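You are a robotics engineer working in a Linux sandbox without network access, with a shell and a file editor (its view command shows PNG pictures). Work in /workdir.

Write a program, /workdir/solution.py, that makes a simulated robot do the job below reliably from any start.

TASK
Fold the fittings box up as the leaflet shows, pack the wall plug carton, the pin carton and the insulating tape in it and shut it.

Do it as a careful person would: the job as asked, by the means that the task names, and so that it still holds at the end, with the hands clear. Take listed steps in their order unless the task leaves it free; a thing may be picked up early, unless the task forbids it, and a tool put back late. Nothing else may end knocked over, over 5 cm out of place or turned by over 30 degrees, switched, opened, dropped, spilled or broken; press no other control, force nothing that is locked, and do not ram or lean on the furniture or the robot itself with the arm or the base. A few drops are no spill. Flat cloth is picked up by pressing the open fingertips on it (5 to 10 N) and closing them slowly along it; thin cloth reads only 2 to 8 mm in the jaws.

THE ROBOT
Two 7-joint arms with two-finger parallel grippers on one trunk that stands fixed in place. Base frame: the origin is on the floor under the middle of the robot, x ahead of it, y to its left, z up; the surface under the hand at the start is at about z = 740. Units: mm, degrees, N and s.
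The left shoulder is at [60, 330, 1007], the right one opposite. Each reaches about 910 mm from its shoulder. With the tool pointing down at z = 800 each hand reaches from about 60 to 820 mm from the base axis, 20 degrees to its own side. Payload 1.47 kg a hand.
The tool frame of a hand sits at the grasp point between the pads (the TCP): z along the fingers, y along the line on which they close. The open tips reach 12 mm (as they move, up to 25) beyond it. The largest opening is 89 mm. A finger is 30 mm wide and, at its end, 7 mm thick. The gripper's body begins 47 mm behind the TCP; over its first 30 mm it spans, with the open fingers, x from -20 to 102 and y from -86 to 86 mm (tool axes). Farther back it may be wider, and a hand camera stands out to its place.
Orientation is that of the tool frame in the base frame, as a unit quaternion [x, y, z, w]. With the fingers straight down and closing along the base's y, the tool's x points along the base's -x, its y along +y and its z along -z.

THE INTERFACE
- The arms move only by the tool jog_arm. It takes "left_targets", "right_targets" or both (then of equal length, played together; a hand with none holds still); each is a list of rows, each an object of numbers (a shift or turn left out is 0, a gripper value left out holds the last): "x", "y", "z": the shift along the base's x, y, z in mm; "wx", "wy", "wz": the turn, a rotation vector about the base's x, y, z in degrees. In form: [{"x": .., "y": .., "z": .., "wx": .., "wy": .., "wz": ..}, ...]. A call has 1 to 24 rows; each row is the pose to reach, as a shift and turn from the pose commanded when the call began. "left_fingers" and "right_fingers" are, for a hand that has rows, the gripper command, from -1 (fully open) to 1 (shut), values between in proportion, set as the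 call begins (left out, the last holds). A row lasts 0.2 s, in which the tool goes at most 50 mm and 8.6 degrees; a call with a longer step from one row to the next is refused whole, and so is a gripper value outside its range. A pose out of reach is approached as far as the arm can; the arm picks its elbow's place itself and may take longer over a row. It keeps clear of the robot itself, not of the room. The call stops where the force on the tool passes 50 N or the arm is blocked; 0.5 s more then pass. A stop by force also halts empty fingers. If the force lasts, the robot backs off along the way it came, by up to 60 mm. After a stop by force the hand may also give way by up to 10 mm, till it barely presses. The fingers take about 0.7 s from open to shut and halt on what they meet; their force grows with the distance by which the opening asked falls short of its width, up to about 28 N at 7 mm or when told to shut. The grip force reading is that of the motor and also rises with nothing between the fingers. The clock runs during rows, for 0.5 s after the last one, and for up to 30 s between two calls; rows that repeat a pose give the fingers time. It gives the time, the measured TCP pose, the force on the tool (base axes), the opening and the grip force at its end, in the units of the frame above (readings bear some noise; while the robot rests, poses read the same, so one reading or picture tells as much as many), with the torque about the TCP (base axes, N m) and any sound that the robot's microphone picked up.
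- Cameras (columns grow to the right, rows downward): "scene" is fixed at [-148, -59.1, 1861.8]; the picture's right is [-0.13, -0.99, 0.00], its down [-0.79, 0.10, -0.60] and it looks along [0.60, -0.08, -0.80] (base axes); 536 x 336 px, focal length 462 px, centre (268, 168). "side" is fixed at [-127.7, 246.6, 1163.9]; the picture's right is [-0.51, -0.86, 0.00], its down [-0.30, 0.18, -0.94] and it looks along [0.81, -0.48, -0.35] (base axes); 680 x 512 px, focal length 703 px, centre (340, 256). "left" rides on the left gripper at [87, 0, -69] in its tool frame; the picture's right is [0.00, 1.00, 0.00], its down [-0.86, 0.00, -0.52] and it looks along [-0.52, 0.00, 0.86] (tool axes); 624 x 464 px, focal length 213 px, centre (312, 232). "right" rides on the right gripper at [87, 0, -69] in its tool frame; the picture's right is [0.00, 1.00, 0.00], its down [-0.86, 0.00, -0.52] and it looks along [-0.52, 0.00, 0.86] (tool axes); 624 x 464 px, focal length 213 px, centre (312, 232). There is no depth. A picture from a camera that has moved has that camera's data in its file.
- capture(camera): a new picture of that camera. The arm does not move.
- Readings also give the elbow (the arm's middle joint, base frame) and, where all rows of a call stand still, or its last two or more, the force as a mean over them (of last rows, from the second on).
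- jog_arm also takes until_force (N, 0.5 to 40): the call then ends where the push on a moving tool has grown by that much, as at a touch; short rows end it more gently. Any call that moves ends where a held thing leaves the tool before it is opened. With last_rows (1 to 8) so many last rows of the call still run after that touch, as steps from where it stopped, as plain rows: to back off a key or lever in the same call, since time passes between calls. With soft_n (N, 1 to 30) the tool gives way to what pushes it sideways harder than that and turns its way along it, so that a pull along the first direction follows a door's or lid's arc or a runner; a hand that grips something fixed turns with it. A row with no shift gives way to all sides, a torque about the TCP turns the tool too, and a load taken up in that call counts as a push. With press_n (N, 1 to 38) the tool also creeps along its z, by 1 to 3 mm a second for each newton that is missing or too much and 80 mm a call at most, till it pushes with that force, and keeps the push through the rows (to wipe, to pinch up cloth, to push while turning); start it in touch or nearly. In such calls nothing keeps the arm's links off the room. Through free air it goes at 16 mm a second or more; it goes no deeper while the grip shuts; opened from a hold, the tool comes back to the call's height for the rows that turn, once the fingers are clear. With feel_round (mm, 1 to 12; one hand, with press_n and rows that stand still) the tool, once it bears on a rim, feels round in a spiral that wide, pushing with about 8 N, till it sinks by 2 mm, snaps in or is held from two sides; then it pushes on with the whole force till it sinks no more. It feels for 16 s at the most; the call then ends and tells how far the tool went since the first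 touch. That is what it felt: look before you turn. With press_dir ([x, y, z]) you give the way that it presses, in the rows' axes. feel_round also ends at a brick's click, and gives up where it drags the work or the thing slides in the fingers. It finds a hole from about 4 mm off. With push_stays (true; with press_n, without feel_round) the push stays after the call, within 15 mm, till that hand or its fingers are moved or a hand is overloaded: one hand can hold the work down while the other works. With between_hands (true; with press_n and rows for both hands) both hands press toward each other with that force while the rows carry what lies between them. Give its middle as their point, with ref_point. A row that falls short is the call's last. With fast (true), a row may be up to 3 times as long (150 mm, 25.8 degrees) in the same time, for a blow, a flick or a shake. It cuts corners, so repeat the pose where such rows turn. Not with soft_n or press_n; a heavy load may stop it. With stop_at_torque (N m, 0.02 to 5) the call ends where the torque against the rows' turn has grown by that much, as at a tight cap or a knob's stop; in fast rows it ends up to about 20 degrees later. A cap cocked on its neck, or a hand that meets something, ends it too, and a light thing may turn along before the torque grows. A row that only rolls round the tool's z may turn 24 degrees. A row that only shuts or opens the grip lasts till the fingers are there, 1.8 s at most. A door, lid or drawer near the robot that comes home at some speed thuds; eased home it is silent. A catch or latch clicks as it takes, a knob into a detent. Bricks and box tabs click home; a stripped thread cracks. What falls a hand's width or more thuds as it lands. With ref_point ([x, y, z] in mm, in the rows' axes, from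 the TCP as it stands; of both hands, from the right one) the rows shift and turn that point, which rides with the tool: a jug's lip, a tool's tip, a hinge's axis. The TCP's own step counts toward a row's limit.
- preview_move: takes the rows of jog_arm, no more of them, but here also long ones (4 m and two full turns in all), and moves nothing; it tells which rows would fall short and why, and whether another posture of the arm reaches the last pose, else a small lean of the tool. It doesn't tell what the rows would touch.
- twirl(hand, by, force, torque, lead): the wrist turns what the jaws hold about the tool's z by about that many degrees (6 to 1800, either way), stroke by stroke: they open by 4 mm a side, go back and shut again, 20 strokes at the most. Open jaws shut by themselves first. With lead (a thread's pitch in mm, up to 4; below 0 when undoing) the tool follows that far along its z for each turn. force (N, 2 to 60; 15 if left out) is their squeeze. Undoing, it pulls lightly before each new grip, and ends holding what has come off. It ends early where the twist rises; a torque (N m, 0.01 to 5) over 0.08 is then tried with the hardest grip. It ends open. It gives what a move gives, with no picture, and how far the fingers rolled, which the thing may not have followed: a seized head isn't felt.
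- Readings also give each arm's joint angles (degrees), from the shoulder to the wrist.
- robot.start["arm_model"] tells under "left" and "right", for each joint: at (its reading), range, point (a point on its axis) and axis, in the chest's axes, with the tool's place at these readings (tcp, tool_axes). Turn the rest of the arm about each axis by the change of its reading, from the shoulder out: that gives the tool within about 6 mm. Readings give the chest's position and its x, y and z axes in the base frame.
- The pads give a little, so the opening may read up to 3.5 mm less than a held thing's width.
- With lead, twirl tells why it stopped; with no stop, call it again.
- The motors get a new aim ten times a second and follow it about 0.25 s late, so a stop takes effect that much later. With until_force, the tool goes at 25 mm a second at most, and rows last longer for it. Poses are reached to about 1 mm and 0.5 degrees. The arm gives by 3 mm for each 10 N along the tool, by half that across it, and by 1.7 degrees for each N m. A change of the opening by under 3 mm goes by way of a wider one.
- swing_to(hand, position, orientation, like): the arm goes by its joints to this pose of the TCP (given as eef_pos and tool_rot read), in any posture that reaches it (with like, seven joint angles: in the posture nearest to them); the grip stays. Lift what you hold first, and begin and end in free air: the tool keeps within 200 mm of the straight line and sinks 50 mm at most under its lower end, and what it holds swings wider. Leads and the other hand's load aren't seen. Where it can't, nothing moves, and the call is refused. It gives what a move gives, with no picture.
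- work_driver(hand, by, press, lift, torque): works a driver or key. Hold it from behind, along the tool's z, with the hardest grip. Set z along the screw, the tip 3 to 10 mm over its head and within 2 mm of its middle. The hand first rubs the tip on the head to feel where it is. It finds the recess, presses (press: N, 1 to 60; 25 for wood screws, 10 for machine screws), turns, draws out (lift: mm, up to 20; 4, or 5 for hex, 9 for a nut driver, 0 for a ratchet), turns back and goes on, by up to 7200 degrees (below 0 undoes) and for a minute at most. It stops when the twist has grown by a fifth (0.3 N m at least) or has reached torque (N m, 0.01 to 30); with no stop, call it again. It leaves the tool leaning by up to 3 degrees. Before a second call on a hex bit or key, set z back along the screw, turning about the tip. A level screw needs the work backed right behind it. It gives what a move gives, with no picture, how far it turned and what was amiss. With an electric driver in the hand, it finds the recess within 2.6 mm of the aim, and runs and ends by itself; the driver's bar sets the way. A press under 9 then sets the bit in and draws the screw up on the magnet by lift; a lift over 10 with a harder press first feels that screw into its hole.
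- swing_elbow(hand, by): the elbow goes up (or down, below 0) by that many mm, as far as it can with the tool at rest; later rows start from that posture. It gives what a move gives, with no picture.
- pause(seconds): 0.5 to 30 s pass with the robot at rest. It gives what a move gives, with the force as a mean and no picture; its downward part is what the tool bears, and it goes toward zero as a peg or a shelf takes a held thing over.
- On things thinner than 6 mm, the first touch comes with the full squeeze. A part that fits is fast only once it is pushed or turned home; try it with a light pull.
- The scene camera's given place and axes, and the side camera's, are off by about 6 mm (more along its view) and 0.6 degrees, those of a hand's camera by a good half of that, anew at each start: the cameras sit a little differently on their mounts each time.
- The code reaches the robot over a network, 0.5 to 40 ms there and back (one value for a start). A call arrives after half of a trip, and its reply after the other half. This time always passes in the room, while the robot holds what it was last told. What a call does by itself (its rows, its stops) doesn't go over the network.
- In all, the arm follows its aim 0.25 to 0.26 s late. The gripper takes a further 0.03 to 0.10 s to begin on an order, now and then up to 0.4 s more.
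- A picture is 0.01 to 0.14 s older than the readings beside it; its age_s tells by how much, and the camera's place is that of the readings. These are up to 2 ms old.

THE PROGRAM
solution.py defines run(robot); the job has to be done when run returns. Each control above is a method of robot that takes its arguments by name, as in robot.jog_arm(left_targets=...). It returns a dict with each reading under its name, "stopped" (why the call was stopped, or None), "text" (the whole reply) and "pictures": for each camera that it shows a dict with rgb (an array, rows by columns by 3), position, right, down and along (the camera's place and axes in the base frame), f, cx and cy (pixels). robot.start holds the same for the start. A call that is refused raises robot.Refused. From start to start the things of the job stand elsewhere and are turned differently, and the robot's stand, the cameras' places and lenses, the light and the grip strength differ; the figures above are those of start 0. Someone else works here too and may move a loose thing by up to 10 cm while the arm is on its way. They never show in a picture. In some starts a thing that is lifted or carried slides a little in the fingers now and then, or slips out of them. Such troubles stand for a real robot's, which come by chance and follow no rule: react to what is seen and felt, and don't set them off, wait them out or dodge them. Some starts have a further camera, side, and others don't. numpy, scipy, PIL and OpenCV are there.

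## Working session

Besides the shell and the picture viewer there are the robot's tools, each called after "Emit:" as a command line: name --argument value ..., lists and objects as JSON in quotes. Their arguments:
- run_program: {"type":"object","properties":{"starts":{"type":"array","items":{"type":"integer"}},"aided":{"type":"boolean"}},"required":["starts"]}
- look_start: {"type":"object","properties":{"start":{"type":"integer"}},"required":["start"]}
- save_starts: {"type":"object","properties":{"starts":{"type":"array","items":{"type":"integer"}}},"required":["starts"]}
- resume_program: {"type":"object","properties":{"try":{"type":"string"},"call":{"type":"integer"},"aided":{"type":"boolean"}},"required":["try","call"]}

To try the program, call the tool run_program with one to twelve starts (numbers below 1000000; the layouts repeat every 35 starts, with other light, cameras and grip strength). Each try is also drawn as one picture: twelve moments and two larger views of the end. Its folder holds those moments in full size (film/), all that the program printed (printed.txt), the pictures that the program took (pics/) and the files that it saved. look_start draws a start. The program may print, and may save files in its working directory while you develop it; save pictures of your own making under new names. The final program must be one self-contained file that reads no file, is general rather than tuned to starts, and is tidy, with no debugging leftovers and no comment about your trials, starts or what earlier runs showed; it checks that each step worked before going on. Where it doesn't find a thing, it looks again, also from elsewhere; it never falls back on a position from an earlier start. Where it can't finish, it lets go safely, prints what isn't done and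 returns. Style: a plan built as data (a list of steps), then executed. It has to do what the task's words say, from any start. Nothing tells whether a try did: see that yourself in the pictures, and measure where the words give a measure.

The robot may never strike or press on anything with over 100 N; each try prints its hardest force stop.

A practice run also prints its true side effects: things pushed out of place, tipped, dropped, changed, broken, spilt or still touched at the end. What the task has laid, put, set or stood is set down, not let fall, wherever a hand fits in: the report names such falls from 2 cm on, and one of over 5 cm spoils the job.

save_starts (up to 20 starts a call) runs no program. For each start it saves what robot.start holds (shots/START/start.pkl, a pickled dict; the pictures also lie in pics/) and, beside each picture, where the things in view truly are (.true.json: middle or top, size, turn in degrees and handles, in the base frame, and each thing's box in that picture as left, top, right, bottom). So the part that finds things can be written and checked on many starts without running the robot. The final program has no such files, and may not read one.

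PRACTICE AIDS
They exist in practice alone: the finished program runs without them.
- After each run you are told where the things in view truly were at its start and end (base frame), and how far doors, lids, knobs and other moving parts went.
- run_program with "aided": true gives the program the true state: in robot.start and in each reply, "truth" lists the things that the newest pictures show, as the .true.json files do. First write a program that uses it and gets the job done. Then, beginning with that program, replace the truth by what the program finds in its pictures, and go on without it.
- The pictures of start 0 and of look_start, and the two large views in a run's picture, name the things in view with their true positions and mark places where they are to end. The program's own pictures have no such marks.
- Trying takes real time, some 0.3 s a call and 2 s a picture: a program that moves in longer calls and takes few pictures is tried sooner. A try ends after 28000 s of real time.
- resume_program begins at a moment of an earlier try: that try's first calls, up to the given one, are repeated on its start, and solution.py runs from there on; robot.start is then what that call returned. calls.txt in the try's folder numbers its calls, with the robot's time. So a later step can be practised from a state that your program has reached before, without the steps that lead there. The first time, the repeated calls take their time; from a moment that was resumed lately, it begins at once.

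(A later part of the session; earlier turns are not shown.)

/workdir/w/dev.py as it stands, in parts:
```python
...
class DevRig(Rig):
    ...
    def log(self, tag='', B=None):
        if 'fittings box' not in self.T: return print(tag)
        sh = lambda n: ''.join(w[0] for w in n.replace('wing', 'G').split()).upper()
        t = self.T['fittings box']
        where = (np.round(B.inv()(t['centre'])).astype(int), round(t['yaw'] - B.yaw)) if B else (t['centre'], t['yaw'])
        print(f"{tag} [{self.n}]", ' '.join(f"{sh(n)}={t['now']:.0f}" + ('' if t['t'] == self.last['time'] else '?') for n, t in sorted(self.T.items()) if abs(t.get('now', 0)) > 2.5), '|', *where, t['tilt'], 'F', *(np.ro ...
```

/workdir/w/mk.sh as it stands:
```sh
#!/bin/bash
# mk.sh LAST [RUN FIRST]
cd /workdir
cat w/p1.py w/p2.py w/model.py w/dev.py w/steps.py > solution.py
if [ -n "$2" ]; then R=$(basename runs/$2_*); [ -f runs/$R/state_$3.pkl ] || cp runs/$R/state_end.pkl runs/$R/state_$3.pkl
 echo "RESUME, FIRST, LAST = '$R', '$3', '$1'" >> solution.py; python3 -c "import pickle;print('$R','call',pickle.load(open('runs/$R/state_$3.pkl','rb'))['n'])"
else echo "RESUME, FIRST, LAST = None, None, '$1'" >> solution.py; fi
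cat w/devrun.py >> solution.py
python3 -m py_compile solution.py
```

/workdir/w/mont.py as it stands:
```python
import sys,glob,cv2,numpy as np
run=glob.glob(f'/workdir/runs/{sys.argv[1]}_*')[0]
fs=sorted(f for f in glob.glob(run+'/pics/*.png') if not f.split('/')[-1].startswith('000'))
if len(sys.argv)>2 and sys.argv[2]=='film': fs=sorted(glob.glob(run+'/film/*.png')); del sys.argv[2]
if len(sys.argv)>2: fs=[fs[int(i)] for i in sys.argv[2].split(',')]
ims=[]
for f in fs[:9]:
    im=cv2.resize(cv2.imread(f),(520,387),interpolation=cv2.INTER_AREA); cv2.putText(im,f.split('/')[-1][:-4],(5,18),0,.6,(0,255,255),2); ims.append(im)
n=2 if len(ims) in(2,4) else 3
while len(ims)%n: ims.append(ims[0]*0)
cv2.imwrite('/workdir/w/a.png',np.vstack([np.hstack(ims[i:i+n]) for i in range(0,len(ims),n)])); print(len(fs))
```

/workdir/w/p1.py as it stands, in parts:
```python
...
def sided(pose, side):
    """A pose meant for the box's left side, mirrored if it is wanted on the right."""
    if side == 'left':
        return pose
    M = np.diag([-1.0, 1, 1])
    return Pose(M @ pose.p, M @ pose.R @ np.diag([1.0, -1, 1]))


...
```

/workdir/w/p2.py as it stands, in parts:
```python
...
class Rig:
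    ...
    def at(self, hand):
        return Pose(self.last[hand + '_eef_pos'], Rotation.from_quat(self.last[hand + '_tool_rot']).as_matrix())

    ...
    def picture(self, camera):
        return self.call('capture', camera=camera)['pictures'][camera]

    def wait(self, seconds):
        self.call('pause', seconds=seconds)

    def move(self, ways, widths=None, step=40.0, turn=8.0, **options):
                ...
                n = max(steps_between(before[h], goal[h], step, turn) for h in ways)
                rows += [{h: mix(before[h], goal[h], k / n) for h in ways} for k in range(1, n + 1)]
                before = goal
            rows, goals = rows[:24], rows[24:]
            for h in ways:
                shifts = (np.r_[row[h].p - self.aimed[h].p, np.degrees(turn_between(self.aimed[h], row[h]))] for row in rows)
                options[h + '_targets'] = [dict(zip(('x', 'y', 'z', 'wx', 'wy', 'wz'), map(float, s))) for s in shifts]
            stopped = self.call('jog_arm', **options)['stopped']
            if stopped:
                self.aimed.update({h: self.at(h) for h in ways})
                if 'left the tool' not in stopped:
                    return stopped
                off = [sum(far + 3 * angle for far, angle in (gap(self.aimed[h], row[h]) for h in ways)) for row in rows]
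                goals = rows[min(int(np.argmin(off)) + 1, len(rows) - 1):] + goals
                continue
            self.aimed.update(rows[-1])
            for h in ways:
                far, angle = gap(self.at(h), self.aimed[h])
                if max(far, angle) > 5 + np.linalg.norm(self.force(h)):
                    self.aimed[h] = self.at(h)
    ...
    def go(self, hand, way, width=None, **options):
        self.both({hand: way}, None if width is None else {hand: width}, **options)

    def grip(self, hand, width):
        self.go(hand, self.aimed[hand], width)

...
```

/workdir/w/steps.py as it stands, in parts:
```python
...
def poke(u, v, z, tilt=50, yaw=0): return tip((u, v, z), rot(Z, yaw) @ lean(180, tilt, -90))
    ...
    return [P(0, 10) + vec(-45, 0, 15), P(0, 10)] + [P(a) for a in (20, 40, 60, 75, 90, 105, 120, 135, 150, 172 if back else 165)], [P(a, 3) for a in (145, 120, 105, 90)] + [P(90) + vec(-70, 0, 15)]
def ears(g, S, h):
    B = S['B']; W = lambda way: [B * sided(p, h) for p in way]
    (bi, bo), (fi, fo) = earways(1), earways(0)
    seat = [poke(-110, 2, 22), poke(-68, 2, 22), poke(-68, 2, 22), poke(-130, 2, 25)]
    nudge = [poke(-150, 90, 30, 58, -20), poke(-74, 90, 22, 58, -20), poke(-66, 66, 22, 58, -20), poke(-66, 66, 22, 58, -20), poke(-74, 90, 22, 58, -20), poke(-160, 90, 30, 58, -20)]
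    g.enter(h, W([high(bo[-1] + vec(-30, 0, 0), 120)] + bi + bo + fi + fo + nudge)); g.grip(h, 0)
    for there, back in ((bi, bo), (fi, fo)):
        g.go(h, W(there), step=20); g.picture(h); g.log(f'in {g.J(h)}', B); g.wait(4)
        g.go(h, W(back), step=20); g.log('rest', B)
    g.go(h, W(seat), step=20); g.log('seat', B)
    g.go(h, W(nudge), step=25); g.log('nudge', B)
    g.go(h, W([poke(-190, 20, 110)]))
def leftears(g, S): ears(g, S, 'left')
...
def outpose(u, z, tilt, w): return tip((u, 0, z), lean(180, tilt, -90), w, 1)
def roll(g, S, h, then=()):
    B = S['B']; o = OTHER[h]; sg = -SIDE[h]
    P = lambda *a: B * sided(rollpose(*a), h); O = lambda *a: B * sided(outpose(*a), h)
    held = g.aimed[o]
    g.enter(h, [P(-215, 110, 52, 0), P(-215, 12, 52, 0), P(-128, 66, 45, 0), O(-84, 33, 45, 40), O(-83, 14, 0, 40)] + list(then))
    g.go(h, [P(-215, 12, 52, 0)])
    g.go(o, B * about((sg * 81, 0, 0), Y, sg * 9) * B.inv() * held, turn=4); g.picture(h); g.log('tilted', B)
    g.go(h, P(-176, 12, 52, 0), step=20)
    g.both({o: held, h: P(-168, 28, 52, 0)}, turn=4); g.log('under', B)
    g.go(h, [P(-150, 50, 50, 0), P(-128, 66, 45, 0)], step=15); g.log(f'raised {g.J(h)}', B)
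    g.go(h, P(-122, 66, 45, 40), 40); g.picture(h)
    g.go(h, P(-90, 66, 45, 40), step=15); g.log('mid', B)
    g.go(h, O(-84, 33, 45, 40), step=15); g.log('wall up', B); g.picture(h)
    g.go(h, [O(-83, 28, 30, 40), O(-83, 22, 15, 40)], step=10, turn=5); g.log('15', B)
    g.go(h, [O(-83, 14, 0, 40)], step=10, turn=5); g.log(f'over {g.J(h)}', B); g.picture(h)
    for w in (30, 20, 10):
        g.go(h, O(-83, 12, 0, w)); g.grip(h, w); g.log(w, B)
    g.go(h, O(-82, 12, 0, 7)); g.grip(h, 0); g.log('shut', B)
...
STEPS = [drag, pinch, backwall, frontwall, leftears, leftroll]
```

Emit:
run_program --starts '[27]' --aided true

```text
start 27: the program ran to its end; ended at 18 s after 10 calls; force stops 0; side effects: none; picture: runs/023_start27/film.png
truly, at the start (base frame, mm): fittings box middle [538.0, -137.0, 741.0], turned -51.0 degrees; wall plug carton middle [522.0, 113.0, 749.0], turned -44.0 degrees; fittings box inside top [541.0, -135.0, 742.0], turned -51.0 degrees; pin carton middle [876.0, -188.0, 748.0], turned 31.0 degrees; insulating tape middle [551.0, 251.0, 748.0], turned -9.0 degrees; fittings box front wall middle [480.0, -184.0, 741.0], turned to 0.0 degrees (shut 90.0, open 0.0); fittings box left front ear middle [419.0, -105.0, 741.0], turned to -0.0 degrees (shut 90.0, open 0.0); fittings box left outer wall middle [471.0, -54.0, 741.0], turned to -0.0 degrees (shut 90.0, open 0.0); fittings box left wall top middle [453.0, -32.0, 741.0], turned to -0.0 degrees (shut 90.0, open 0.0); fittings box right front ear middle [543.0, -260.0, 741.0], turned to -0.0 degrees (shut 90.0, open 0.0); fittings box left inner wall middle [436.0, -10.0, 741.0], turned to -0.0 degrees (shut 90.0, open 0.0); fittings box right outer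 wall middle [604.0, -221.0, 741.0], turned to -0.0 degrees (shut 90.0, open 0.0); fittings box back wall middle [596.0, -91.0, 741.0], turned to -0.0 degrees (shut 90.0, open 0.0); fittings box left back ear middle [532.0, -14.0, 741.0], turned to 0.0 degrees (shut 90.0, open 0.0); fittings box right wall top middle [622.0, -243.0, 741.0], turned to -0.0 degrees (shut 90.0, open 0.0); fittings box right back ear middle [656.0, -169.0, 741.0], turned to 0.0 degrees (shut 90.0, open 0.0)
truly, at the end (base frame, mm): fittings box middle [490.0, -202.0, 741.0], turned -46.0 degrees; wall plug carton middle [522.0, 113.0, 749.0], turned -44.0 degrees; fittings box inside top [493.0, -200.0, 742.0], turned -46.0 degrees; pin carton middle [876.0, -188.0, 748.0], turned 31.0 degrees; insulating tape middle [551.0, 251.0, 748.0], turned -9.0 degrees; fittings box left back ear middle [473.0, -80.0, 741.0], turned to 0.1 degrees (shut 90.0, open 0.0); fittings box left inner wall middle [377.0, -85.0, 741.0], turned to -0.0 degrees (shut 90.0, open 0.0); fittings box left wall top middle [396.0, -105.0, 741.0], turned to -0.0 degrees (shut 90.0, open 0.0); fittings box left lid wing middle [534.0, -33.0, 741.0], turned to 0.1 degrees (shut 90.0, open 0.0); fittings box left outer wall middle [416.0, -125.0, 741.0], turned to 0.1 degrees (shut 90.0, open 0.0); fittings box back wall middle [544.0, -150.0, 741.0], turned to -0.0 degrees (shut 90.0, open 0.0); fittings box left front ear middle [369.0, -182.0, 740.0], turned to 0.0 degrees (shut 90.0, open 0.0); fittings box lid middle [596.0, -100.0, 741.0], turned to 0.0 degrees (shut 90.0, open 0.0); fittings box tuck flap middle [647.0, -51.0, 741.0], turned to 0.0 degrees (shut 90.0, open 0.0); fittings box right front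 ear middle [507.0, -324.0, 740.0], turned to 0.1 degrees (shut 90.0, open 0.0); fittings box front wall middle [437.0, -254.0, 740.0], turned to -1.6 degrees (shut 90.0, open 0.0)
truly, parts that move: fittings box front wall turns from 90 (shut) to 0 (open) degrees: 0 at the start, -1.8 to 0.4 on the way, -1.6 at the end; fittings box left front ear turns from 90 (shut) to 0 (open) degrees: -0 at the start, -0 to -0 on the way, 0 at the end; fittings box left outer wall turns from 90 (shut) to 0 (open) degrees: -0 at the start, -0 to 0.1 on the way, 0.1 at the end; fittings box left wall top turns from 90 (shut) to 0 (open) degrees: -0 at the start, -0 to -0 on the way, -0 at the end; fittings box right front ear turns from 90 (shut) to 0 (open) degrees: -0 at the start, -0 to 0.1 on the way, 0.1 at the end; fittings box left inner wall turns from 90 (shut) to 0 (open) degrees: -0 at the start, -0 to -0 on the way, -0 at the end; fittings box right outer wall turns from 90 (shut) to 0 (open) degrees: -0 at the start, -0 to 0.1 on the way, 0.1 at the end; fittings box back wall turns from 90 (shut) to 0 (open) degrees: -0 at the start, -0 to -0 on the way, -0 at the end
== drag call 0
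press [4]  | [539.0, -139.0, 741.0] -51.0 0 F [-4  4 15] [0 0 0] w 45.9 88.6
drag 77 [5]  | [511.0, -177.0, 741.0] -48.0 0 F [ 0  5 15] [0 0 1] w 45.9 88.6
drag 32 [6]  | [498.0, -194.0, 741.0] -47.0 0 F [ 2  4 13] [ 0  0 -1] w 46.5 88.6
drag 11 [7]  | [494.0, -200.0, 741.0] -46.0 0 F [ 2  4 12] [0 0 0] w 45.8 88.6
drag 5 [8]  | [491.0, -202.0, 741.0] -46.0 0 F [ 0  6 14] [ 1 -1 -1] w 45.8 88.6
  stopped: stopped in row 3 (left hand): the held thing left the tool; the commanded pose is now the measured one
FAILED the left arm fell short by 7 mm and 1 degrees [ 48   0  -6 132   6  29 -14] [-16 -25   4 136   2  69  32]
```

```bash
cd /workdir/runs/023_start27; ls; cat calls.txt | cut -c1-400 | tail -8
```

```text
calls.txt
film
film.png
pics
printed.txt
solution.py
state_drag.pkl
3 8.9 s jog_arm
4 10.0 s jog_arm
5 12.2 s jog_arm
6 13.5 s jog_arm
7 14.4 s jog_arm
8 15.2 s jog_arm
9 16.2 s jog_arm
10 18.0 s jog_arm
```

```bash
cd /workdir; python3 - <<'E'
s=open('w/p2.py').read()
s=s.replace("""            if stopped:
                self.aimed.update({h: self.at(h) for h in ways})
                if 'left""","""            if stopped:
                self.wait(0.5)
                self.aimed.update({h: self.at(h) for h in ways})
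                if 'left""")
open('w/p2.py','w').write(s)
E
w/mk.sh leftroll
```

```text
(no output)
```

Emit:
run_program --starts '[27]' --aided true

```text
start 27: the program ran to its end; ended at 114 s after 66 calls; force stops 0; side effects: fit box left side is still touched; fit box left inner is still touched; picture: runs/024_start27/film.png
truly, at the start (base frame, mm): fittings box middle [538.0, -137.0, 741.0], turned -51.0 degrees; wall plug carton middle [522.0, 113.0, 749.0], turned -44.0 degrees; fittings box inside top [541.0, -135.0, 742.0], turned -51.0 degrees; pin carton middle [876.0, -188.0, 748.0], turned 31.0 degrees; insulating tape middle [551.0, 251.0, 748.0], turned -9.0 degrees; fittings box front wall middle [480.0, -184.0, 741.0], turned to 0.0 degrees (shut 90.0, open 0.0); fittings box left front ear middle [419.0, -105.0, 741.0], turned to -0.0 degrees (shut 90.0, open 0.0); fittings box left outer wall middle [471.0, -54.0, 741.0], turned to -0.0 degrees (shut 90.0, open 0.0); fittings box left wall top middle [453.0, -32.0, 741.0], turned to -0.0 degrees (shut 90.0, open 0.0); fittings box right front ear middle [543.0, -260.0, 741.0], turned to -0.0 degrees (shut 90.0, open 0.0); fittings box left inner wall middle [436.0, -10.0, 741.0], turned to -0.0 degrees (shut 90.0, open 0.0); fittings box right outer wall middle [604.0, -221.0, 741.0], turned to -0.0 degrees (shut 90.0, open 0.0); fittings box back wall middle [596.0, -91.0, 741.0], turned to -0.0 degrees (shut 90.0, open 0.0); fittings box left back ear middle [532.0, -14.0, 741.0], turned to 0.0 degrees (shut 90.0, open 0.0); fittings box right wall top middle [622.0, -243.0, 741.0], turned to -0.0 degrees (shut 90.0, open 0.0); fittings box right back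 ear middle [656.0, -169.0, 741.0], turned to 0.0 degrees (shut 90.0, open 0.0)
truly, at the end (base frame, mm): fittings box middle [546.0, -131.0, 741.0], turned -66.0 degrees; wall plug carton middle [522.0, 113.0, 749.0], turned -44.0 degrees; fittings box inside top [550.0, -129.0, 742.0], turned -66.0 degrees; pin carton middle [876.0, -188.0, 748.0], turned 31.0 degrees; insulating tape middle [551.0, 251.0, 748.0], turned -9.0 degrees; fittings box left inner wall middle [518.0, -68.0, 773.0], turned to 111.7 degrees (shut 90.0, open 0.0); fittings box left outer wall middle [513.0, -57.0, 767.0], turned to 89.5 degrees (shut 90.0, open 0.0); fittings box left wall top middle [513.0, -58.0, 795.0], turned to 46.7 degrees (shut 90.0, open 0.0); fittings box left back ear middle [544.0, -45.0, 769.0], turned to 89.3 degrees (shut 90.0, open 0.0); fittings box left front ear middle [483.0, -73.0, 769.0], turned to 89.3 degrees (shut 90.0, open 0.0); fittings box right front ear middle [537.0, -243.0, 765.0], turned to 0.1 degrees (shut 90.0, open 0.0); fittings box front wall middle [496.0, -153.0, 766.0], turned to 76.5 degrees (shut 90.0, open 0.0); fittings box back wall middle [595.0, -109.0, 767.0], turned to 78.0 degrees (shut 90.0, open 0.0); fittings box right outer wall middle [590.0, -228.0, 741.0], turned to 0.4 degrees (shut 90.0, open 0.0); fittings box left lid wing middle [572.0, -18.0, 839.0], turned to -1.1 degrees (shut 90.0, open 0.0); fittings box right wall top middle [601.0, -254.0, 741.0], turned to 1.2 degrees (shut 90.0, open 0.0)
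truly, parts that move: fittings box front wall turns from 90 (shut) to 0 (open) degrees: 0 at the start, -1.8 to 90 on the way, 76.5 at the end; fittings box left front ear turns from 90 (shut) to 0 (open) degrees: -0 at the start, -0 to 163.1 on the way, 89.3 at the end; fittings box left outer wall turns from 90 (shut) to 0 (open) degrees: -0 at the start, -0.5 to 90.9 on the way, 89.5 at the end; fittings box left wall top turns from 90 (shut) to 0 (open) degrees: -0 at the start, -0 to 63.6 on the way, 46.7 at the end; fittings box right front ear turns from 90 (shut) to 0 (open) degrees: -0 at the start, -0 to 0.1 on the way, 0.1 at the end; fittings box left inner wall turns from 90 (shut) to 0 (open) degrees: -0 at the start, -0 to 122.6 on the way, 111.7 at the end; fittings box right outer wall turns from 90 (shut) to 0 (open) degrees: -0 at the start, -1.6 to 2.4 on the way, 0.4 at the end; fittings box back wall turns from 90 (shut) to 0 (open) degrees: -0 at the start, -0 to 140.6 on the way, 78 at the end
ll call 16
130 [ 10   2  -4 151  83  19 -28] [17] BW=134 | [449.0, -238.0, 743.0] -45.0 60 F [ 0  0 -1] [-1 -1  0] w 44.7 1.7
pressed [20] BW=141 | [452.0, -235.0, 742.0] -45.0 61 F [0 0 1] [-8 -7  5] w 44.7 1.7
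 [22] BW=77 | [2 0 2] 0 0 F [0 0 1] [0 0 0] w 44.7 1.7
== frontwall call 22
regrip [25] BW=77 | [ 1 -1  1] 0 0 F [0 0 0] [0 0 0] w 44.7 2.0
up [ 24  19 -14 124  29  43  58] [26] BW=74 FW=88 | [3 0 3] 0 1 F [0 0 0] [1 0 1] w 44.7 2.0
== leftears call 26
in [ 47  36 -12 113 133  32 125] [30] BW=69 FW=88 LBE=164 | [3 0 3] 0 2 F [-1  0  0] [1 0 1] w 0.2 2.0
rest [32] BW=68? FW=88 LBE=95 | [2 0 3] 0 1 F [ 0  0 -1] [0 0 1] w 0.2 2.0
in [ 50  33  -9 115 112  25 139] [34] BW=68 FW=88 LBE=95 LFE=163 | [ 3 -1  2] 0 1 F [-1  0  1] [0 0 0] w 0.2 2.0
rest [36] BW=68 FW=88 LBE=95 LFE=94 | [2 0 3] 0 1 F [ 0  0 -1] [0 0 1] w 0.2 2.0
seat [37] BW=68? FW=88 LBE=95 LFE=94 | [2 0 3] 0 1 F [ 0  0 -1] [0 0 0] w 0.2 2.0
nudge [38] BW=75 FW=88 LBE=95 LFE=94? | [2 0 3] 0 1 F [0 0 0] [0 0 1] w 0.2 2.0
== leftroll call 39
  posture left [-29.  27.  32. 137. -90. -35. -65.] cost 86
tilted [43] BW=75 FW=90 LBE=95? LFE=94 RWT=6 | [ 4  2 17] 0 8 F [0 0 0] [-2  0  5] w 0.2 2.0
under [45] BW=75 FW=88 LBE=95 LFE=94 LIW=8 LOW=19 LWT=8 | [3 0 2] 0 1 F [ 0  0 -1] [ 1 -1  0] w 0.2 2.0
raised [-32  46  53 128 -78  -6 -77] [46] BW=75? FW=89 LBE=95 LFE=94 LIW=5 LOW=57 LWT=6 | [3 0 2] 0 1 F [0 1 0] [ 1 -2  1] w 0.2 2.0
mid [49] BW=75? FW=89 LBE=95 LFE=94 LIW=3 LOW=83 LWT=4 | [2 0 2] 0 1 F [0 0 1] [-1  0  0] w 40.1 2.0
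wall up [50] BW=75 FW=89 LBE=97 LFE=107 LIW=9 LOW=91 LWT=63 | [4 1 2] 0 1 F [0 3 2] [ 2 -2 -1] w 41.1 2.0
15 [52] BW=76 FW=89 LBE=95 LFE=94 LIW=65 LOW=90 LWT=64 | [1 0 2] 0 1 F [-1  0  1] [1 0 0] w 40.0 2.0
over [  4  56  52  86 -47  61 -93] [53] BW=76 FW=89 LBE=94 LFE=94 LIW=83 LOW=91 LWT=61 | [2 0 2] 0 1 F [0 0 2] [ 0 -1  0] w 40.0 2.0
30 [56] BW=76 FW=89 LBE=89 LFE=93 LIW=97 LOW=89 LWT=58 | [1 0 3] 0 1 F [ 1 -2 -1] [-1  2  1] w 30.4 2.0
20 [58] BW=76 FW=89 LBE=89 LFE=91 LIW=110 LOW=89 LWT=54 | [1 0 2] 0 1 F [ 1 -2 -1] [0 2 2] w 20.9 2.0
10 [60] BW=76 FW=89 LBE=90 LFE=90 LIW=119 LOW=90 LWT=55 | [-1 -1  3] 0 1 F [ 1 -3 -1] [-1  4  2] w 11.3 2.0
shut [62] BW=77 FW=89 LBE=90 LFE=90 LIW=122 LOW=90 LWT=57 | [ 0 -1  2] 0 1 F [ 1 -3  0] [-2  3  2] w 6.3 2.0
open [64] BW=78 FW=89 LBE=90 LFE=90 LIW=120 LOW=90 LWT=49 | [ 2 -1  2] 0 1 F [ 1 -1  0] [0 1 1] w 25.0 2.0
open [65] BW=78 FW=76 LBE=89 LFE=89 LIW=112 LOW=90 LWT=47 | [-8  4  1] 4 0 F [0 0 0] [0 0 0] w 25.3 24.8
== end call 66
```

```bash
cd /workdir; python3 w/mont.py 024 3,4,5,6,7
```

```text
5
```

View /workdir/runs/024_start27/film.png

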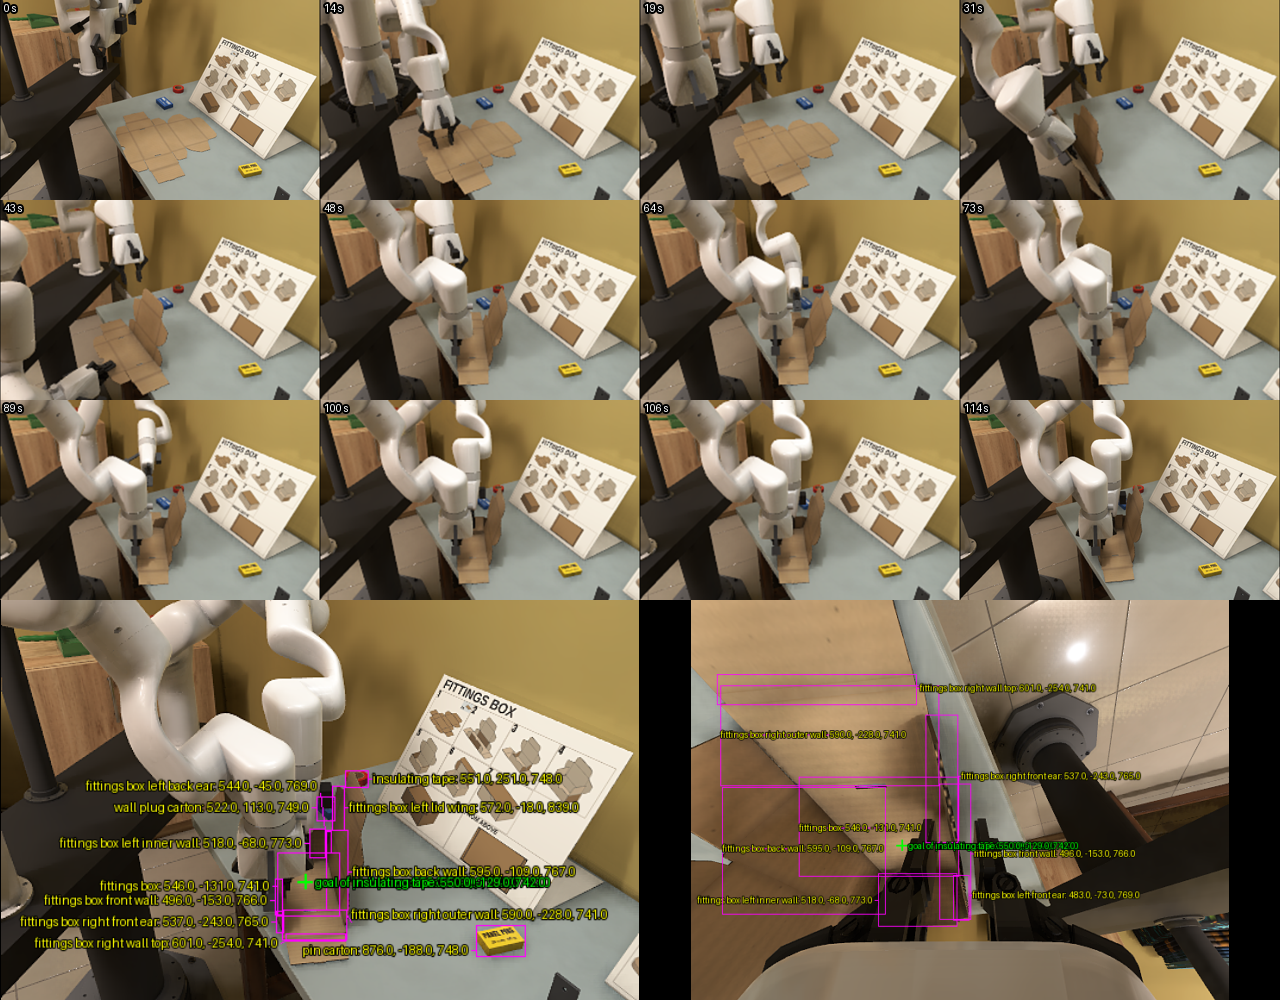

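```bash
cd /workdir; ls runs/024_start27/pics/*.png; python3 w/mont.py 024 1,2,3,4
```

```text
runs/024_start27/pics/000_left.png
runs/024_start27/pics/000_right.png
runs/024_start27/pics/000_scene.png
runs/024_start27/pics/000_side.png
runs/024_start27/pics/015_left.png
runs/024_start27/pics/039_left.png
runs/024_start27/pics/044_left.png
runs/024_start27/pics/056_left.png
runs/024_start27/pics/062_left.png
runs/024_start27/pics/065_left.png
runs/024_start27/pics/069_left.png
runs/024_start27/pics/083_left.png
4
```

View /workdir/w/a.png

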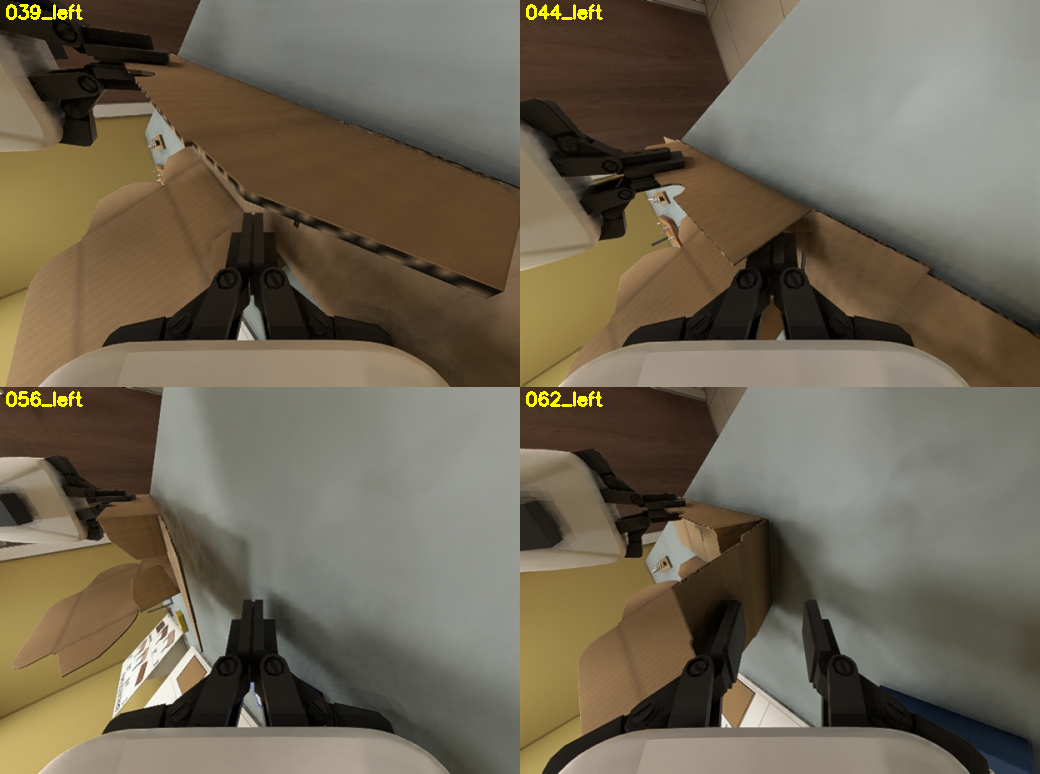

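```bash
cd /workdir; python3 w/mont.py 024 4,5,6,7
```

```text
4
```

View /workdir/w/a.png

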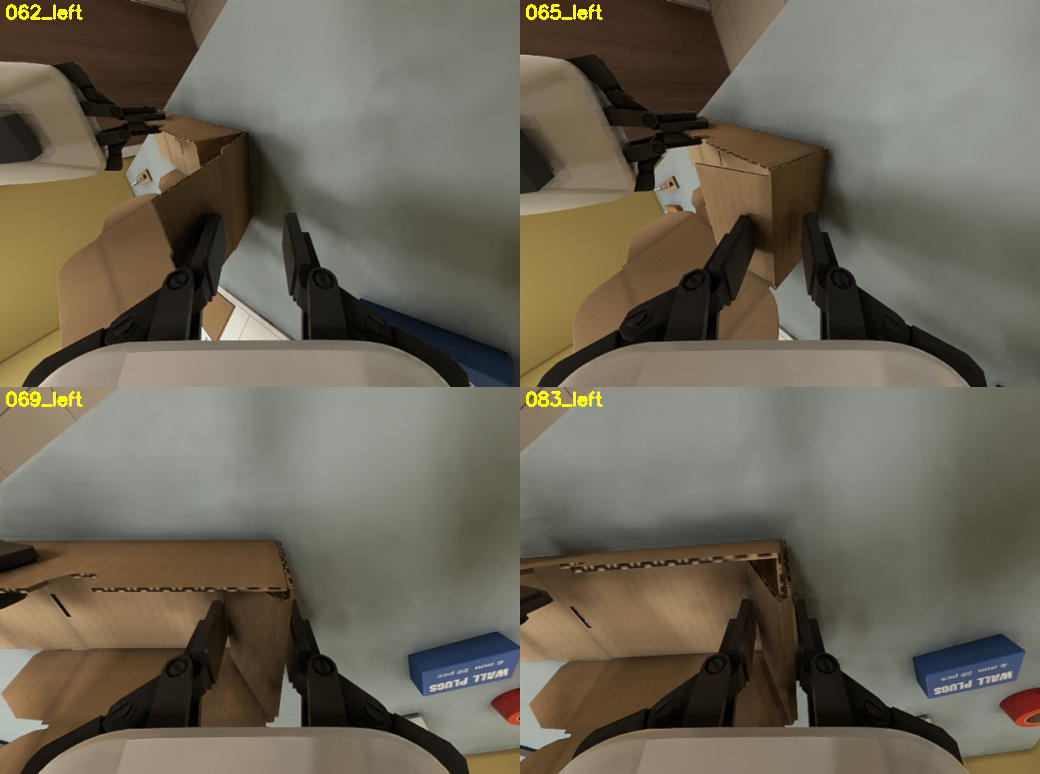

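```bash
cd /workdir; cat >> w/steps.py <<'E'
def t1(g, S):
    h = 'left'; B = S['B']; O = lambda *a: B * sided(outpose(*a), h)
    for z in (9, 6, 3):
        g.go(h, O(-82, z, 0, 7)); g.log(f'down {z}', B)
    for k in range(3):
        g.grip(h, 14); g.go(h, O(-82, 12, 0, 14)); g.log('open', B)
        g.go(h, O(-82, 12, 0, 7), 5); g.grip(h, 5); g.log('5', B)
        g.go(h, [O(-82, 6, 0, 7), O(-79, 5, 0, 7), O(-85, 4, 0, 7), O(-79, 3, 0, 7), O(-82, 2, 0, 7)]); g.log('wiggle', B)
    g.grip(h, 25); g.log('open', B); g.picture(h)
STEPS += [t1]
E
w/mk.sh t1 024 t1
```

```text
024_start27 call 66
```

Emit:
resume_program --try "024_start27" --call 62 --aided true

```text
start 27: the program ran to its end; ended at 128 s after 20 calls; force stops 0; side effects: fit box front is still touched; fit box left inner is still touched; picture: runs/025_start27/film.png
truly, at the start (base frame, mm): fittings box middle [538.0, -137.0, 741.0], turned -51.0 degrees; wall plug carton middle [522.0, 113.0, 749.0], turned -44.0 degrees; fittings box inside top [541.0, -135.0, 742.0], turned -51.0 degrees; pin carton middle [876.0, -188.0, 748.0], turned 31.0 degrees; insulating tape middle [551.0, 251.0, 748.0], turned -9.0 degrees; fittings box front wall middle [480.0, -184.0, 741.0], turned to 0.0 degrees (shut 90.0, open 0.0); fittings box left front ear middle [419.0, -105.0, 741.0], turned to -0.0 degrees (shut 90.0, open 0.0); fittings box left outer wall middle [471.0, -54.0, 741.0], turned to -0.0 degrees (shut 90.0, open 0.0); fittings box left wall top middle [453.0, -32.0, 741.0], turned to -0.0 degrees (shut 90.0, open 0.0); fittings box right front ear middle [543.0, -260.0, 741.0], turned to -0.0 degrees (shut 90.0, open 0.0); fittings box left inner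 wall middle [436.0, -10.0, 741.0], turned to -0.0 degrees (shut 90.0, open 0.0); fittings box right outer wall middle [604.0, -221.0, 741.0], turned to -0.0 degrees (shut 90.0, open 0.0); fittings box back wall middle [596.0, -91.0, 741.0], turned to -0.0 degrees (shut 90.0, open 0.0); fittings box left back ear middle [532.0, -14.0, 741.0], turned to 0.0 degrees (shut 90.0, open 0.0); fittings box right wall top middle [622.0, -243.0, 741.0], turned to -0.0 degrees (shut 90.0, open 0.0); fittings box right back ear middle [656.0, -169.0, 741.0], turned to 0.0 degrees (shut 90.0, open 0.0)
truly, at the end (base frame, mm): fittings box middle [546.0, -142.0, 742.0], turned -70.0 degrees; wall plug carton middle [522.0, 113.0, 749.0], turned -44.0 degrees; fittings box inside top [549.0, -141.0, 743.0], turned -70.0 degrees; pin carton middle [876.0, -188.0, 748.0], turned 31.0 degrees; insulating tape middle [551.0, 251.0, 748.0], turned -9.0 degrees; fittings box left outer wall middle [518.0, -66.0, 768.0], turned to 89.7 degrees (shut 90.0, open 0.0); fittings box left inner wall middle [521.0, -74.0, 772.0], turned to 115.5 degrees (shut 90.0, open 0.0); fittings box left wall top middle [519.0, -67.0, 795.0], turned to 52.7 degrees (shut 90.0, open 0.0); fittings box left front ear middle [493.0, -78.0, 767.0], turned to 89.8 degrees (shut 90.0, open 0.0); fittings box left back ear middle [550.0, -57.0, 769.0], turned to 89.4 degrees (shut 90.0, open 0.0); fittings box front wall middle [500.0, -158.0, 768.0], turned to 88.9 degrees (shut 90.0, open 0.0); fittings box right front ear middle [534.0, -252.0, 767.0], turned to 0.1 degrees (shut 90.0, open 0.0); fittings box right outer wall middle [582.0, -242.0, 743.0], turned to 0.5 degrees (shut 90.0, open 0.0);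 fittings box back wall middle [596.0, -123.0, 767.0], turned to 79.5 degrees (shut 90.0, open 0.0); fittings box left lid wing middle [579.0, -32.0, 839.0], turned to -1.0 degrees (shut 90.0, open 0.0); fittings box right wall top middle [592.0, -269.0, 743.0], turned to 1.2 degrees (shut 90.0, open 0.0)
truly, parts that move: fittings box front wall turns from 90 (shut) to 0 (open) degrees: 0 at the start, -1.8 to 90 on the way, 88.9 at the end; fittings box left front ear turns from 90 (shut) to 0 (open) degrees: -0 at the start, -0 to 163.1 on the way, 89.8 at the end; fittings box left outer wall turns from 90 (shut) to 0 (open) degrees: -0 at the start, -0.5 to 90.9 on the way, 89.7 at the end; fittings box left wall top turns from 90 (shut) to 0 (open) degrees: -0 at the start, -0 to 63.6 on the way, 52.7 at the end; fittings box right front ear turns from 90 (shut) to 0 (open) degrees: -0 at the start, -0 to 0.1 on the way, 0.1 at the end; fittings box left inner wall turns from 90 (shut) to 0 (open) degrees: -0 at the start, -0 to 125.2 on the way, 115.5 at the end; fittings box right outer wall turns from 90 (shut) to 0 (open) degrees: -0 at the start, -1.6 to 2.4 on the way, 0.5 at the end; fittings box back wall turns from 90 (shut) to 0 (open) degrees: -0 at the start, -0 to 140.6 on the way, 79.5 at the end
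== t1 call 66
down 9 [67] BW=77 FW=89 LBE=90 LFE=90 LIW=122 LOW=90 LWT=58 | [1 0 2] 0 1 F [ 2 -2  1] [0 3 0] w 6.5 2.1
down 6 [68] BW=77 FW=89 LBE=90 LFE=90 LIW=122 LOW=90 LWT=58 | [1 0 2] 0 1 F [-2 -1  6] [ 0  2 -1] w 6.5 2.1
down 3 [69] BW=77 FW=89 LBE=90 LFE=90 LIW=122 LOW=90 LWT=58 | [1 0 2] 0 1 F [-2 -2  9] [ 0  3 -1] w 6.5 2.1
open [71] BW=78 FW=89 LBE=89 LFE=89 LIW=116 LOW=90 LWT=56 | [ 2 -1  2] 0 1 F [ 1 -1  0] [-1  1  0] w 14.4 2.1
5 [73] BW=78 FW=89 LBE=90 LFE=90 LIW=124 LOW=90 LWT=55 | [0 0 2] 0 1 F [ 1 -3  0] [-1  2  1] w 6.3 2.1
wiggle [74] BW=78 FW=89 LBE=90 LFE=90 LIW=125 LOW=90 LWT=55 | [2 0 2] 0 1 F [ 0 -1  5] [ 1  1 -1] w 6.3 2.1
open [76] BW=79 FW=89 LBE=90 LFE=90 LIW=122 LOW=90 LWT=50 | [ 2 -1  2] 0 1 F [0 0 0] [0 2 0] w 14.2 2.1
5 [78] BW=79 FW=89 LBE=90 LFE=90 LIW=125 LOW=90 LWT=55 | [1 0 2] 0 1 F [ 0 -2  0] [0 2 1] w 6.5 2.1
wiggle [79] BW=79 FW=89 LBE=90 LFE=90 LIW=124 LOW=90 LWT=56 | [2 0 2] 0 0 F [ 0 -1  6] [-1  0 -1] w 6.5 2.1
open [81] BW=79 FW=89 LBE=90 LFE=90 LIW=120 LOW=90 LWT=51 | [ 2 -1  2] 0 1 F [-1 -1  0] [-1  0  0] w 13.9 2.1
5 [83] BW=79 FW=89 LBE=90 LFE=90 LIW=124 LOW=90 LWT=55 | [0 0 2] 0 1 F [ 1 -2  0] [-1  3  1] w 6.5 2.1
wiggle [84] BW=79 FW=90 LBE=90 LFE=90 LIW=124 LOW=90 LWT=56 | [2 0 2] 0 1 F [ 1 -2  6] [ 0  0 -2] w 6.5 2.1
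open [85] BW=80 FW=89 LBE=89 LFE=90 LIW=116 LOW=90 LWT=53 | [2 0 2] 0 1 F [0 0 1] [0 0 0] w 25.0 2.1
== end call 86
```

```bash
cd /workdir
python3 - <<'E'
s=open('w/steps.py').read()
s=s[:s.index('def t1(')]
s=s.replace("for there, back in ((bi, bo), (fi, fo)):","for there, back in ((bi, bo), (fi, fo))[SKIP:]:").replace("def ears(g, S, h):","SKIP = 1\ndef ears(g, S, h):")
s=s.replace("    g.go(h, W(seat), step=20); g.log('seat', B)\n    g.go(h, W(nudge), step=25); g.log('nudge', B)\n","    if not SKIP: g.go(h, W(nudge), step=25); g.log('nudge', B)\n")
s=s.replace("""    g.go(h, [O(-83, 28, 30, 40), O(-83, 22, 15, 40)], step=10, turn=5); g.log('15', B)
""","""    g.go(h, [O(-83, 28, 30, 40)], step=10, turn=5); g.log('30', B)
    g.go(h, [O(-83, 22, 15, 40)], step=10, turn=5); g.log('15', B)
""")
open('w/steps.py','w').write(s)
E
w/mk.sh leftroll 024 leftears
```

```text
024_start27 call 26
```

Emit:
resume_program --try "024_start27" --call 26 --aided true

```text
start 27: the program ran to its end; ended at 96 s after 35 calls; force stops 0; side effects: fit box front is still touched; picture: runs/026_start27/film.png
truly, at the start (base frame, mm): fittings box middle [538.0, -137.0, 741.0], turned -51.0 degrees; wall plug carton middle [522.0, 113.0, 749.0], turned -44.0 degrees; fittings box inside top [541.0, -135.0, 742.0], turned -51.0 degrees; pin carton middle [876.0, -188.0, 748.0], turned 31.0 degrees; insulating tape middle [551.0, 251.0, 748.0], turned -9.0 degrees; fittings box front wall middle [480.0, -184.0, 741.0], turned to 0.0 degrees (shut 90.0, open 0.0); fittings box left front ear middle [419.0, -105.0, 741.0], turned to -0.0 degrees (shut 90.0, open 0.0); fittings box left outer wall middle [471.0, -54.0, 741.0], turned to -0.0 degrees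 (shut 90.0, open 0.0); fittings box left wall top middle [453.0, -32.0, 741.0], turned to -0.0 degrees (shut 90.0, open 0.0); fittings box right front ear middle [543.0, -260.0, 741.0], turned to -0.0 degrees (shut 90.0, open 0.0); fittings box left inner wall middle [436.0, -10.0, 741.0], turned to -0.0 degrees (shut 90.0, open 0.0); fittings box right outer wall middle [604.0, -221.0, 741.0], turned to -0.0 degrees (shut 90.0, open 0.0); fittings box back wall middle [596.0, -91.0, 741.0], turned to -0.0 degrees (shut 90.0, open 0.0); fittings box left back ear middle [532.0, -14.0, 741.0], turned to 0.0 degrees (shut 90.0, open 0.0); fittings box right wall top middle [622.0, -243.0, 741.0], turned to -0.0 degrees (shut 90.0, open 0.0); fittings box right back ear middle [656.0, -169.0, 741.0], turned to 0.0 degrees (shut 90.0, open 0.0)
truly, at the end (base frame, mm): fittings box middle [561.0, -137.0, 744.0], turned -69.0 degrees; wall plug carton middle [522.0, 113.0, 749.0], turned -44.0 degrees; fittings box inside top [565.0, -136.0, 744.0], turned -69.0 degrees; pin carton middle [876.0, -188.0, 748.0], turned 31.0 degrees; insulating tape middle [551.0, 251.0, 748.0], turned -9.0 degrees; fittings box left front ear middle [492.0, -79.0, 778.0], turned to 88.8 degrees (shut 90.0, open 0.0); fittings box left outer wall middle [523.0, -37.0, 744.0], turned to 0.2 degrees (shut 90.0, open 0.0); fittings box front wall middle [503.0, -159.0, 768.0], turned to 54.1 degrees (shut 90.0, open 0.0); fittings box right front ear middle [538.0, -252.0, 767.0], turned to 0.1 degrees (shut 90.0, open 0.0); fittings box left wall top middle [514.0, -11.0, 745.0], turned to 34.8 degrees (shut 90.0, open 0.0); fittings box left back ear middle [579.0, -24.0, 764.0], turned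 to 0.1 degrees (shut 90.0, open 0.0); fittings box left inner wall middle [506.0, 11.0, 761.0], turned to -0.3 degrees (shut 90.0, open 0.0); fittings box right outer wall middle [598.0, -237.0, 744.0], turned to 0.7 degrees (shut 90.0, open 0.0); fittings box back wall middle [615.0, -117.0, 765.0], turned to 72.5 degrees (shut 90.0, open 0.0); fittings box left lid wing middle [608.0, -22.0, 835.0], turned to 0.1 degrees (shut 90.0, open 0.0); fittings box right wall top middle [608.0, -264.0, 744.0], turned to 1.2 degrees (shut 90.0, open 0.0)
truly, parts that move: fittings box front wall turns from 90 (shut) to 0 (open) degrees: 0 at the start, -1.8 to 89.5 on the way, 54.1 at the end; fittings box left front ear turns from 90 (shut) to 0 (open) degrees: -0 at the start, -0 to 163.2 on the way, 88.8 at the end; fittings box left outer wall turns from 90 (shut) to 0 (open) degrees: -0 at the start, -0.5 to 2.3 on the way, 0.2 at the end; fittings box left wall top turns from 90 (shut) to 0 (open) degrees: -0 at the start, -0 to 34.8 on the way, 34.8 at the end; fittings box right front ear turns from 90 (shut) to 0 (open) degrees: -0 at the start, -0 to 0.1 on the way, 0.1 at the end; fittings box left inner wall turns from 90 (shut) to 0 (open) degrees: -0 at the start, -0.3 to 13.4 on the way, -0.3 at the end; fittings box right outer wall turns from 90 (shut) to 0 (open) degrees: -0 at the start, -1.6 to 2.4 on the way, 0.7 at the end; fittings box back wall turns from 90 (shut) to 0 (open) degrees: -0 at the start, -0 to 140.6 on the way, 72.5 at the end
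== leftears call 26
in [ 52  33 -11 115 113  26 139] [30] BW=74 FW=88 LFE=163 | [ 2 -1  3] 0 1 F [0 0 0] [ 0 -1  0] w 0.0 2.0
rest [32] BW=74 FW=88 LFE=94 | [2 0 3] 0 1 F [0 0 0] [-1  0  1] w 0.0 2.0
== leftroll call 33
  posture left [-28.  27.  32. 137. -90. -35. -65.] cost 87
tilted [37] BW=74 FW=90 LFE=94 RWT=6 | [ 5  1 18] 0 8 F [-1  0 -1] [-1  1  6] w 0.0 2.0
under [39] BW=74 FW=88 LFE=94 LIW=13 LWT=32 | [4 1 2] 0 1 F [ 1  0 -1] [-1  0  1] w 0.0 2.0
raised [-31  45  51 128 -78  -7 -77] [40] BW=74? FW=89 LFE=94 LWT=35 | [3 0 2] 0 1 F [1 0 0] [-1  0  1] w 0.0 2.0
mid [43] BW=74? FW=89 LFE=94 LWT=35 | [3 0 2] 0 1 F [0 0 0] [0 0 0] w 40.1 2.0
wall up [44] BW=72 FW=89 LFE=94 LWT=35 | [3 0 2] 0 1 F [ 0 -1  0] [1 0 1] w 40.1 2.0
30 [46] BW=72 FW=89 LFE=94 LWT=35 | [3 0 2] 0 1 F [ 0 -1 -1] [-1  0  1] w 40.1 2.0
15 [47] BW=72 FW=89 LFE=94 LWT=35 | [3 0 2] 0 1 F [1 0 0] [0 0 0] w 40.1 2.0
over [  4  56  52  86 -48  62 -92] [48] BW=72 FW=89 LFE=94 LWT=35 | [3 0 2] 0 1 F [ 0 -1  0] [0 0 0] w 40.1 2.0
30 [51] BW=72 FW=89 LFE=94 LWT=35 | [3 0 2] 0 1 F [0 0 0] [0 0 1] w 30.1 2.0
20 [53] BW=72 FW=89 LFE=94 LWT=35 | [3 0 2] 0 1 F [0 0 0] [0 0 0] w 20.0 2.0
10 [55] BW=72 FW=89 LFE=92 LWT=35 | [3 0 2] 0 1 F [0 0 0] [0 0 1] w 10.0 2.0
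shut [57] BW=72 FW=89 LFE=89 LWT=35 | [1 1 2] 0 1 F [ 1 -2  0] [-1  1  1] w 2.0 2.0
open [59] BW=72 FW=89 LFE=89 LWT=35 | [3 0 2] 0 1 F [ 0 -1  0] [0 1 1] w 24.8 2.0
open [60] BW=72 FW=54 LFE=89 LWT=35 | [ 3 16  4] 1 3 F [0 0 0] [0 0 0] w 24.8 24.8
== end call 61
```

```bash
cd /workdir; python3 - <<'E'
s=open('w/steps.py').read()
s=s.replace("    for there, back in ((bi, bo), (fi, fo))[SKIP:]:","""    if SKIP:
        g.go(h, W([poke(-130, 10, 40), poke(-62, 10, 30), poke(-62, 45, 30), poke(-62, 70, 22), poke(-62, 85, 10)]), step=20); g.picture(h); g.log('pushed back', B); g.wait(4)
        g.go(h, W([poke(-62, 45, 30), poke(-62, 10, 30), poke(-130, 10, 40)])); g.picture(h); g.log('rest', B)
    for there, back in ((bi, bo), (fi, fo))[SKIP:]:""")
open('w/steps.py','w').write(s)
E
w/mk.sh leftroll 024 leftears
```

```text
024_start27 call 26
```

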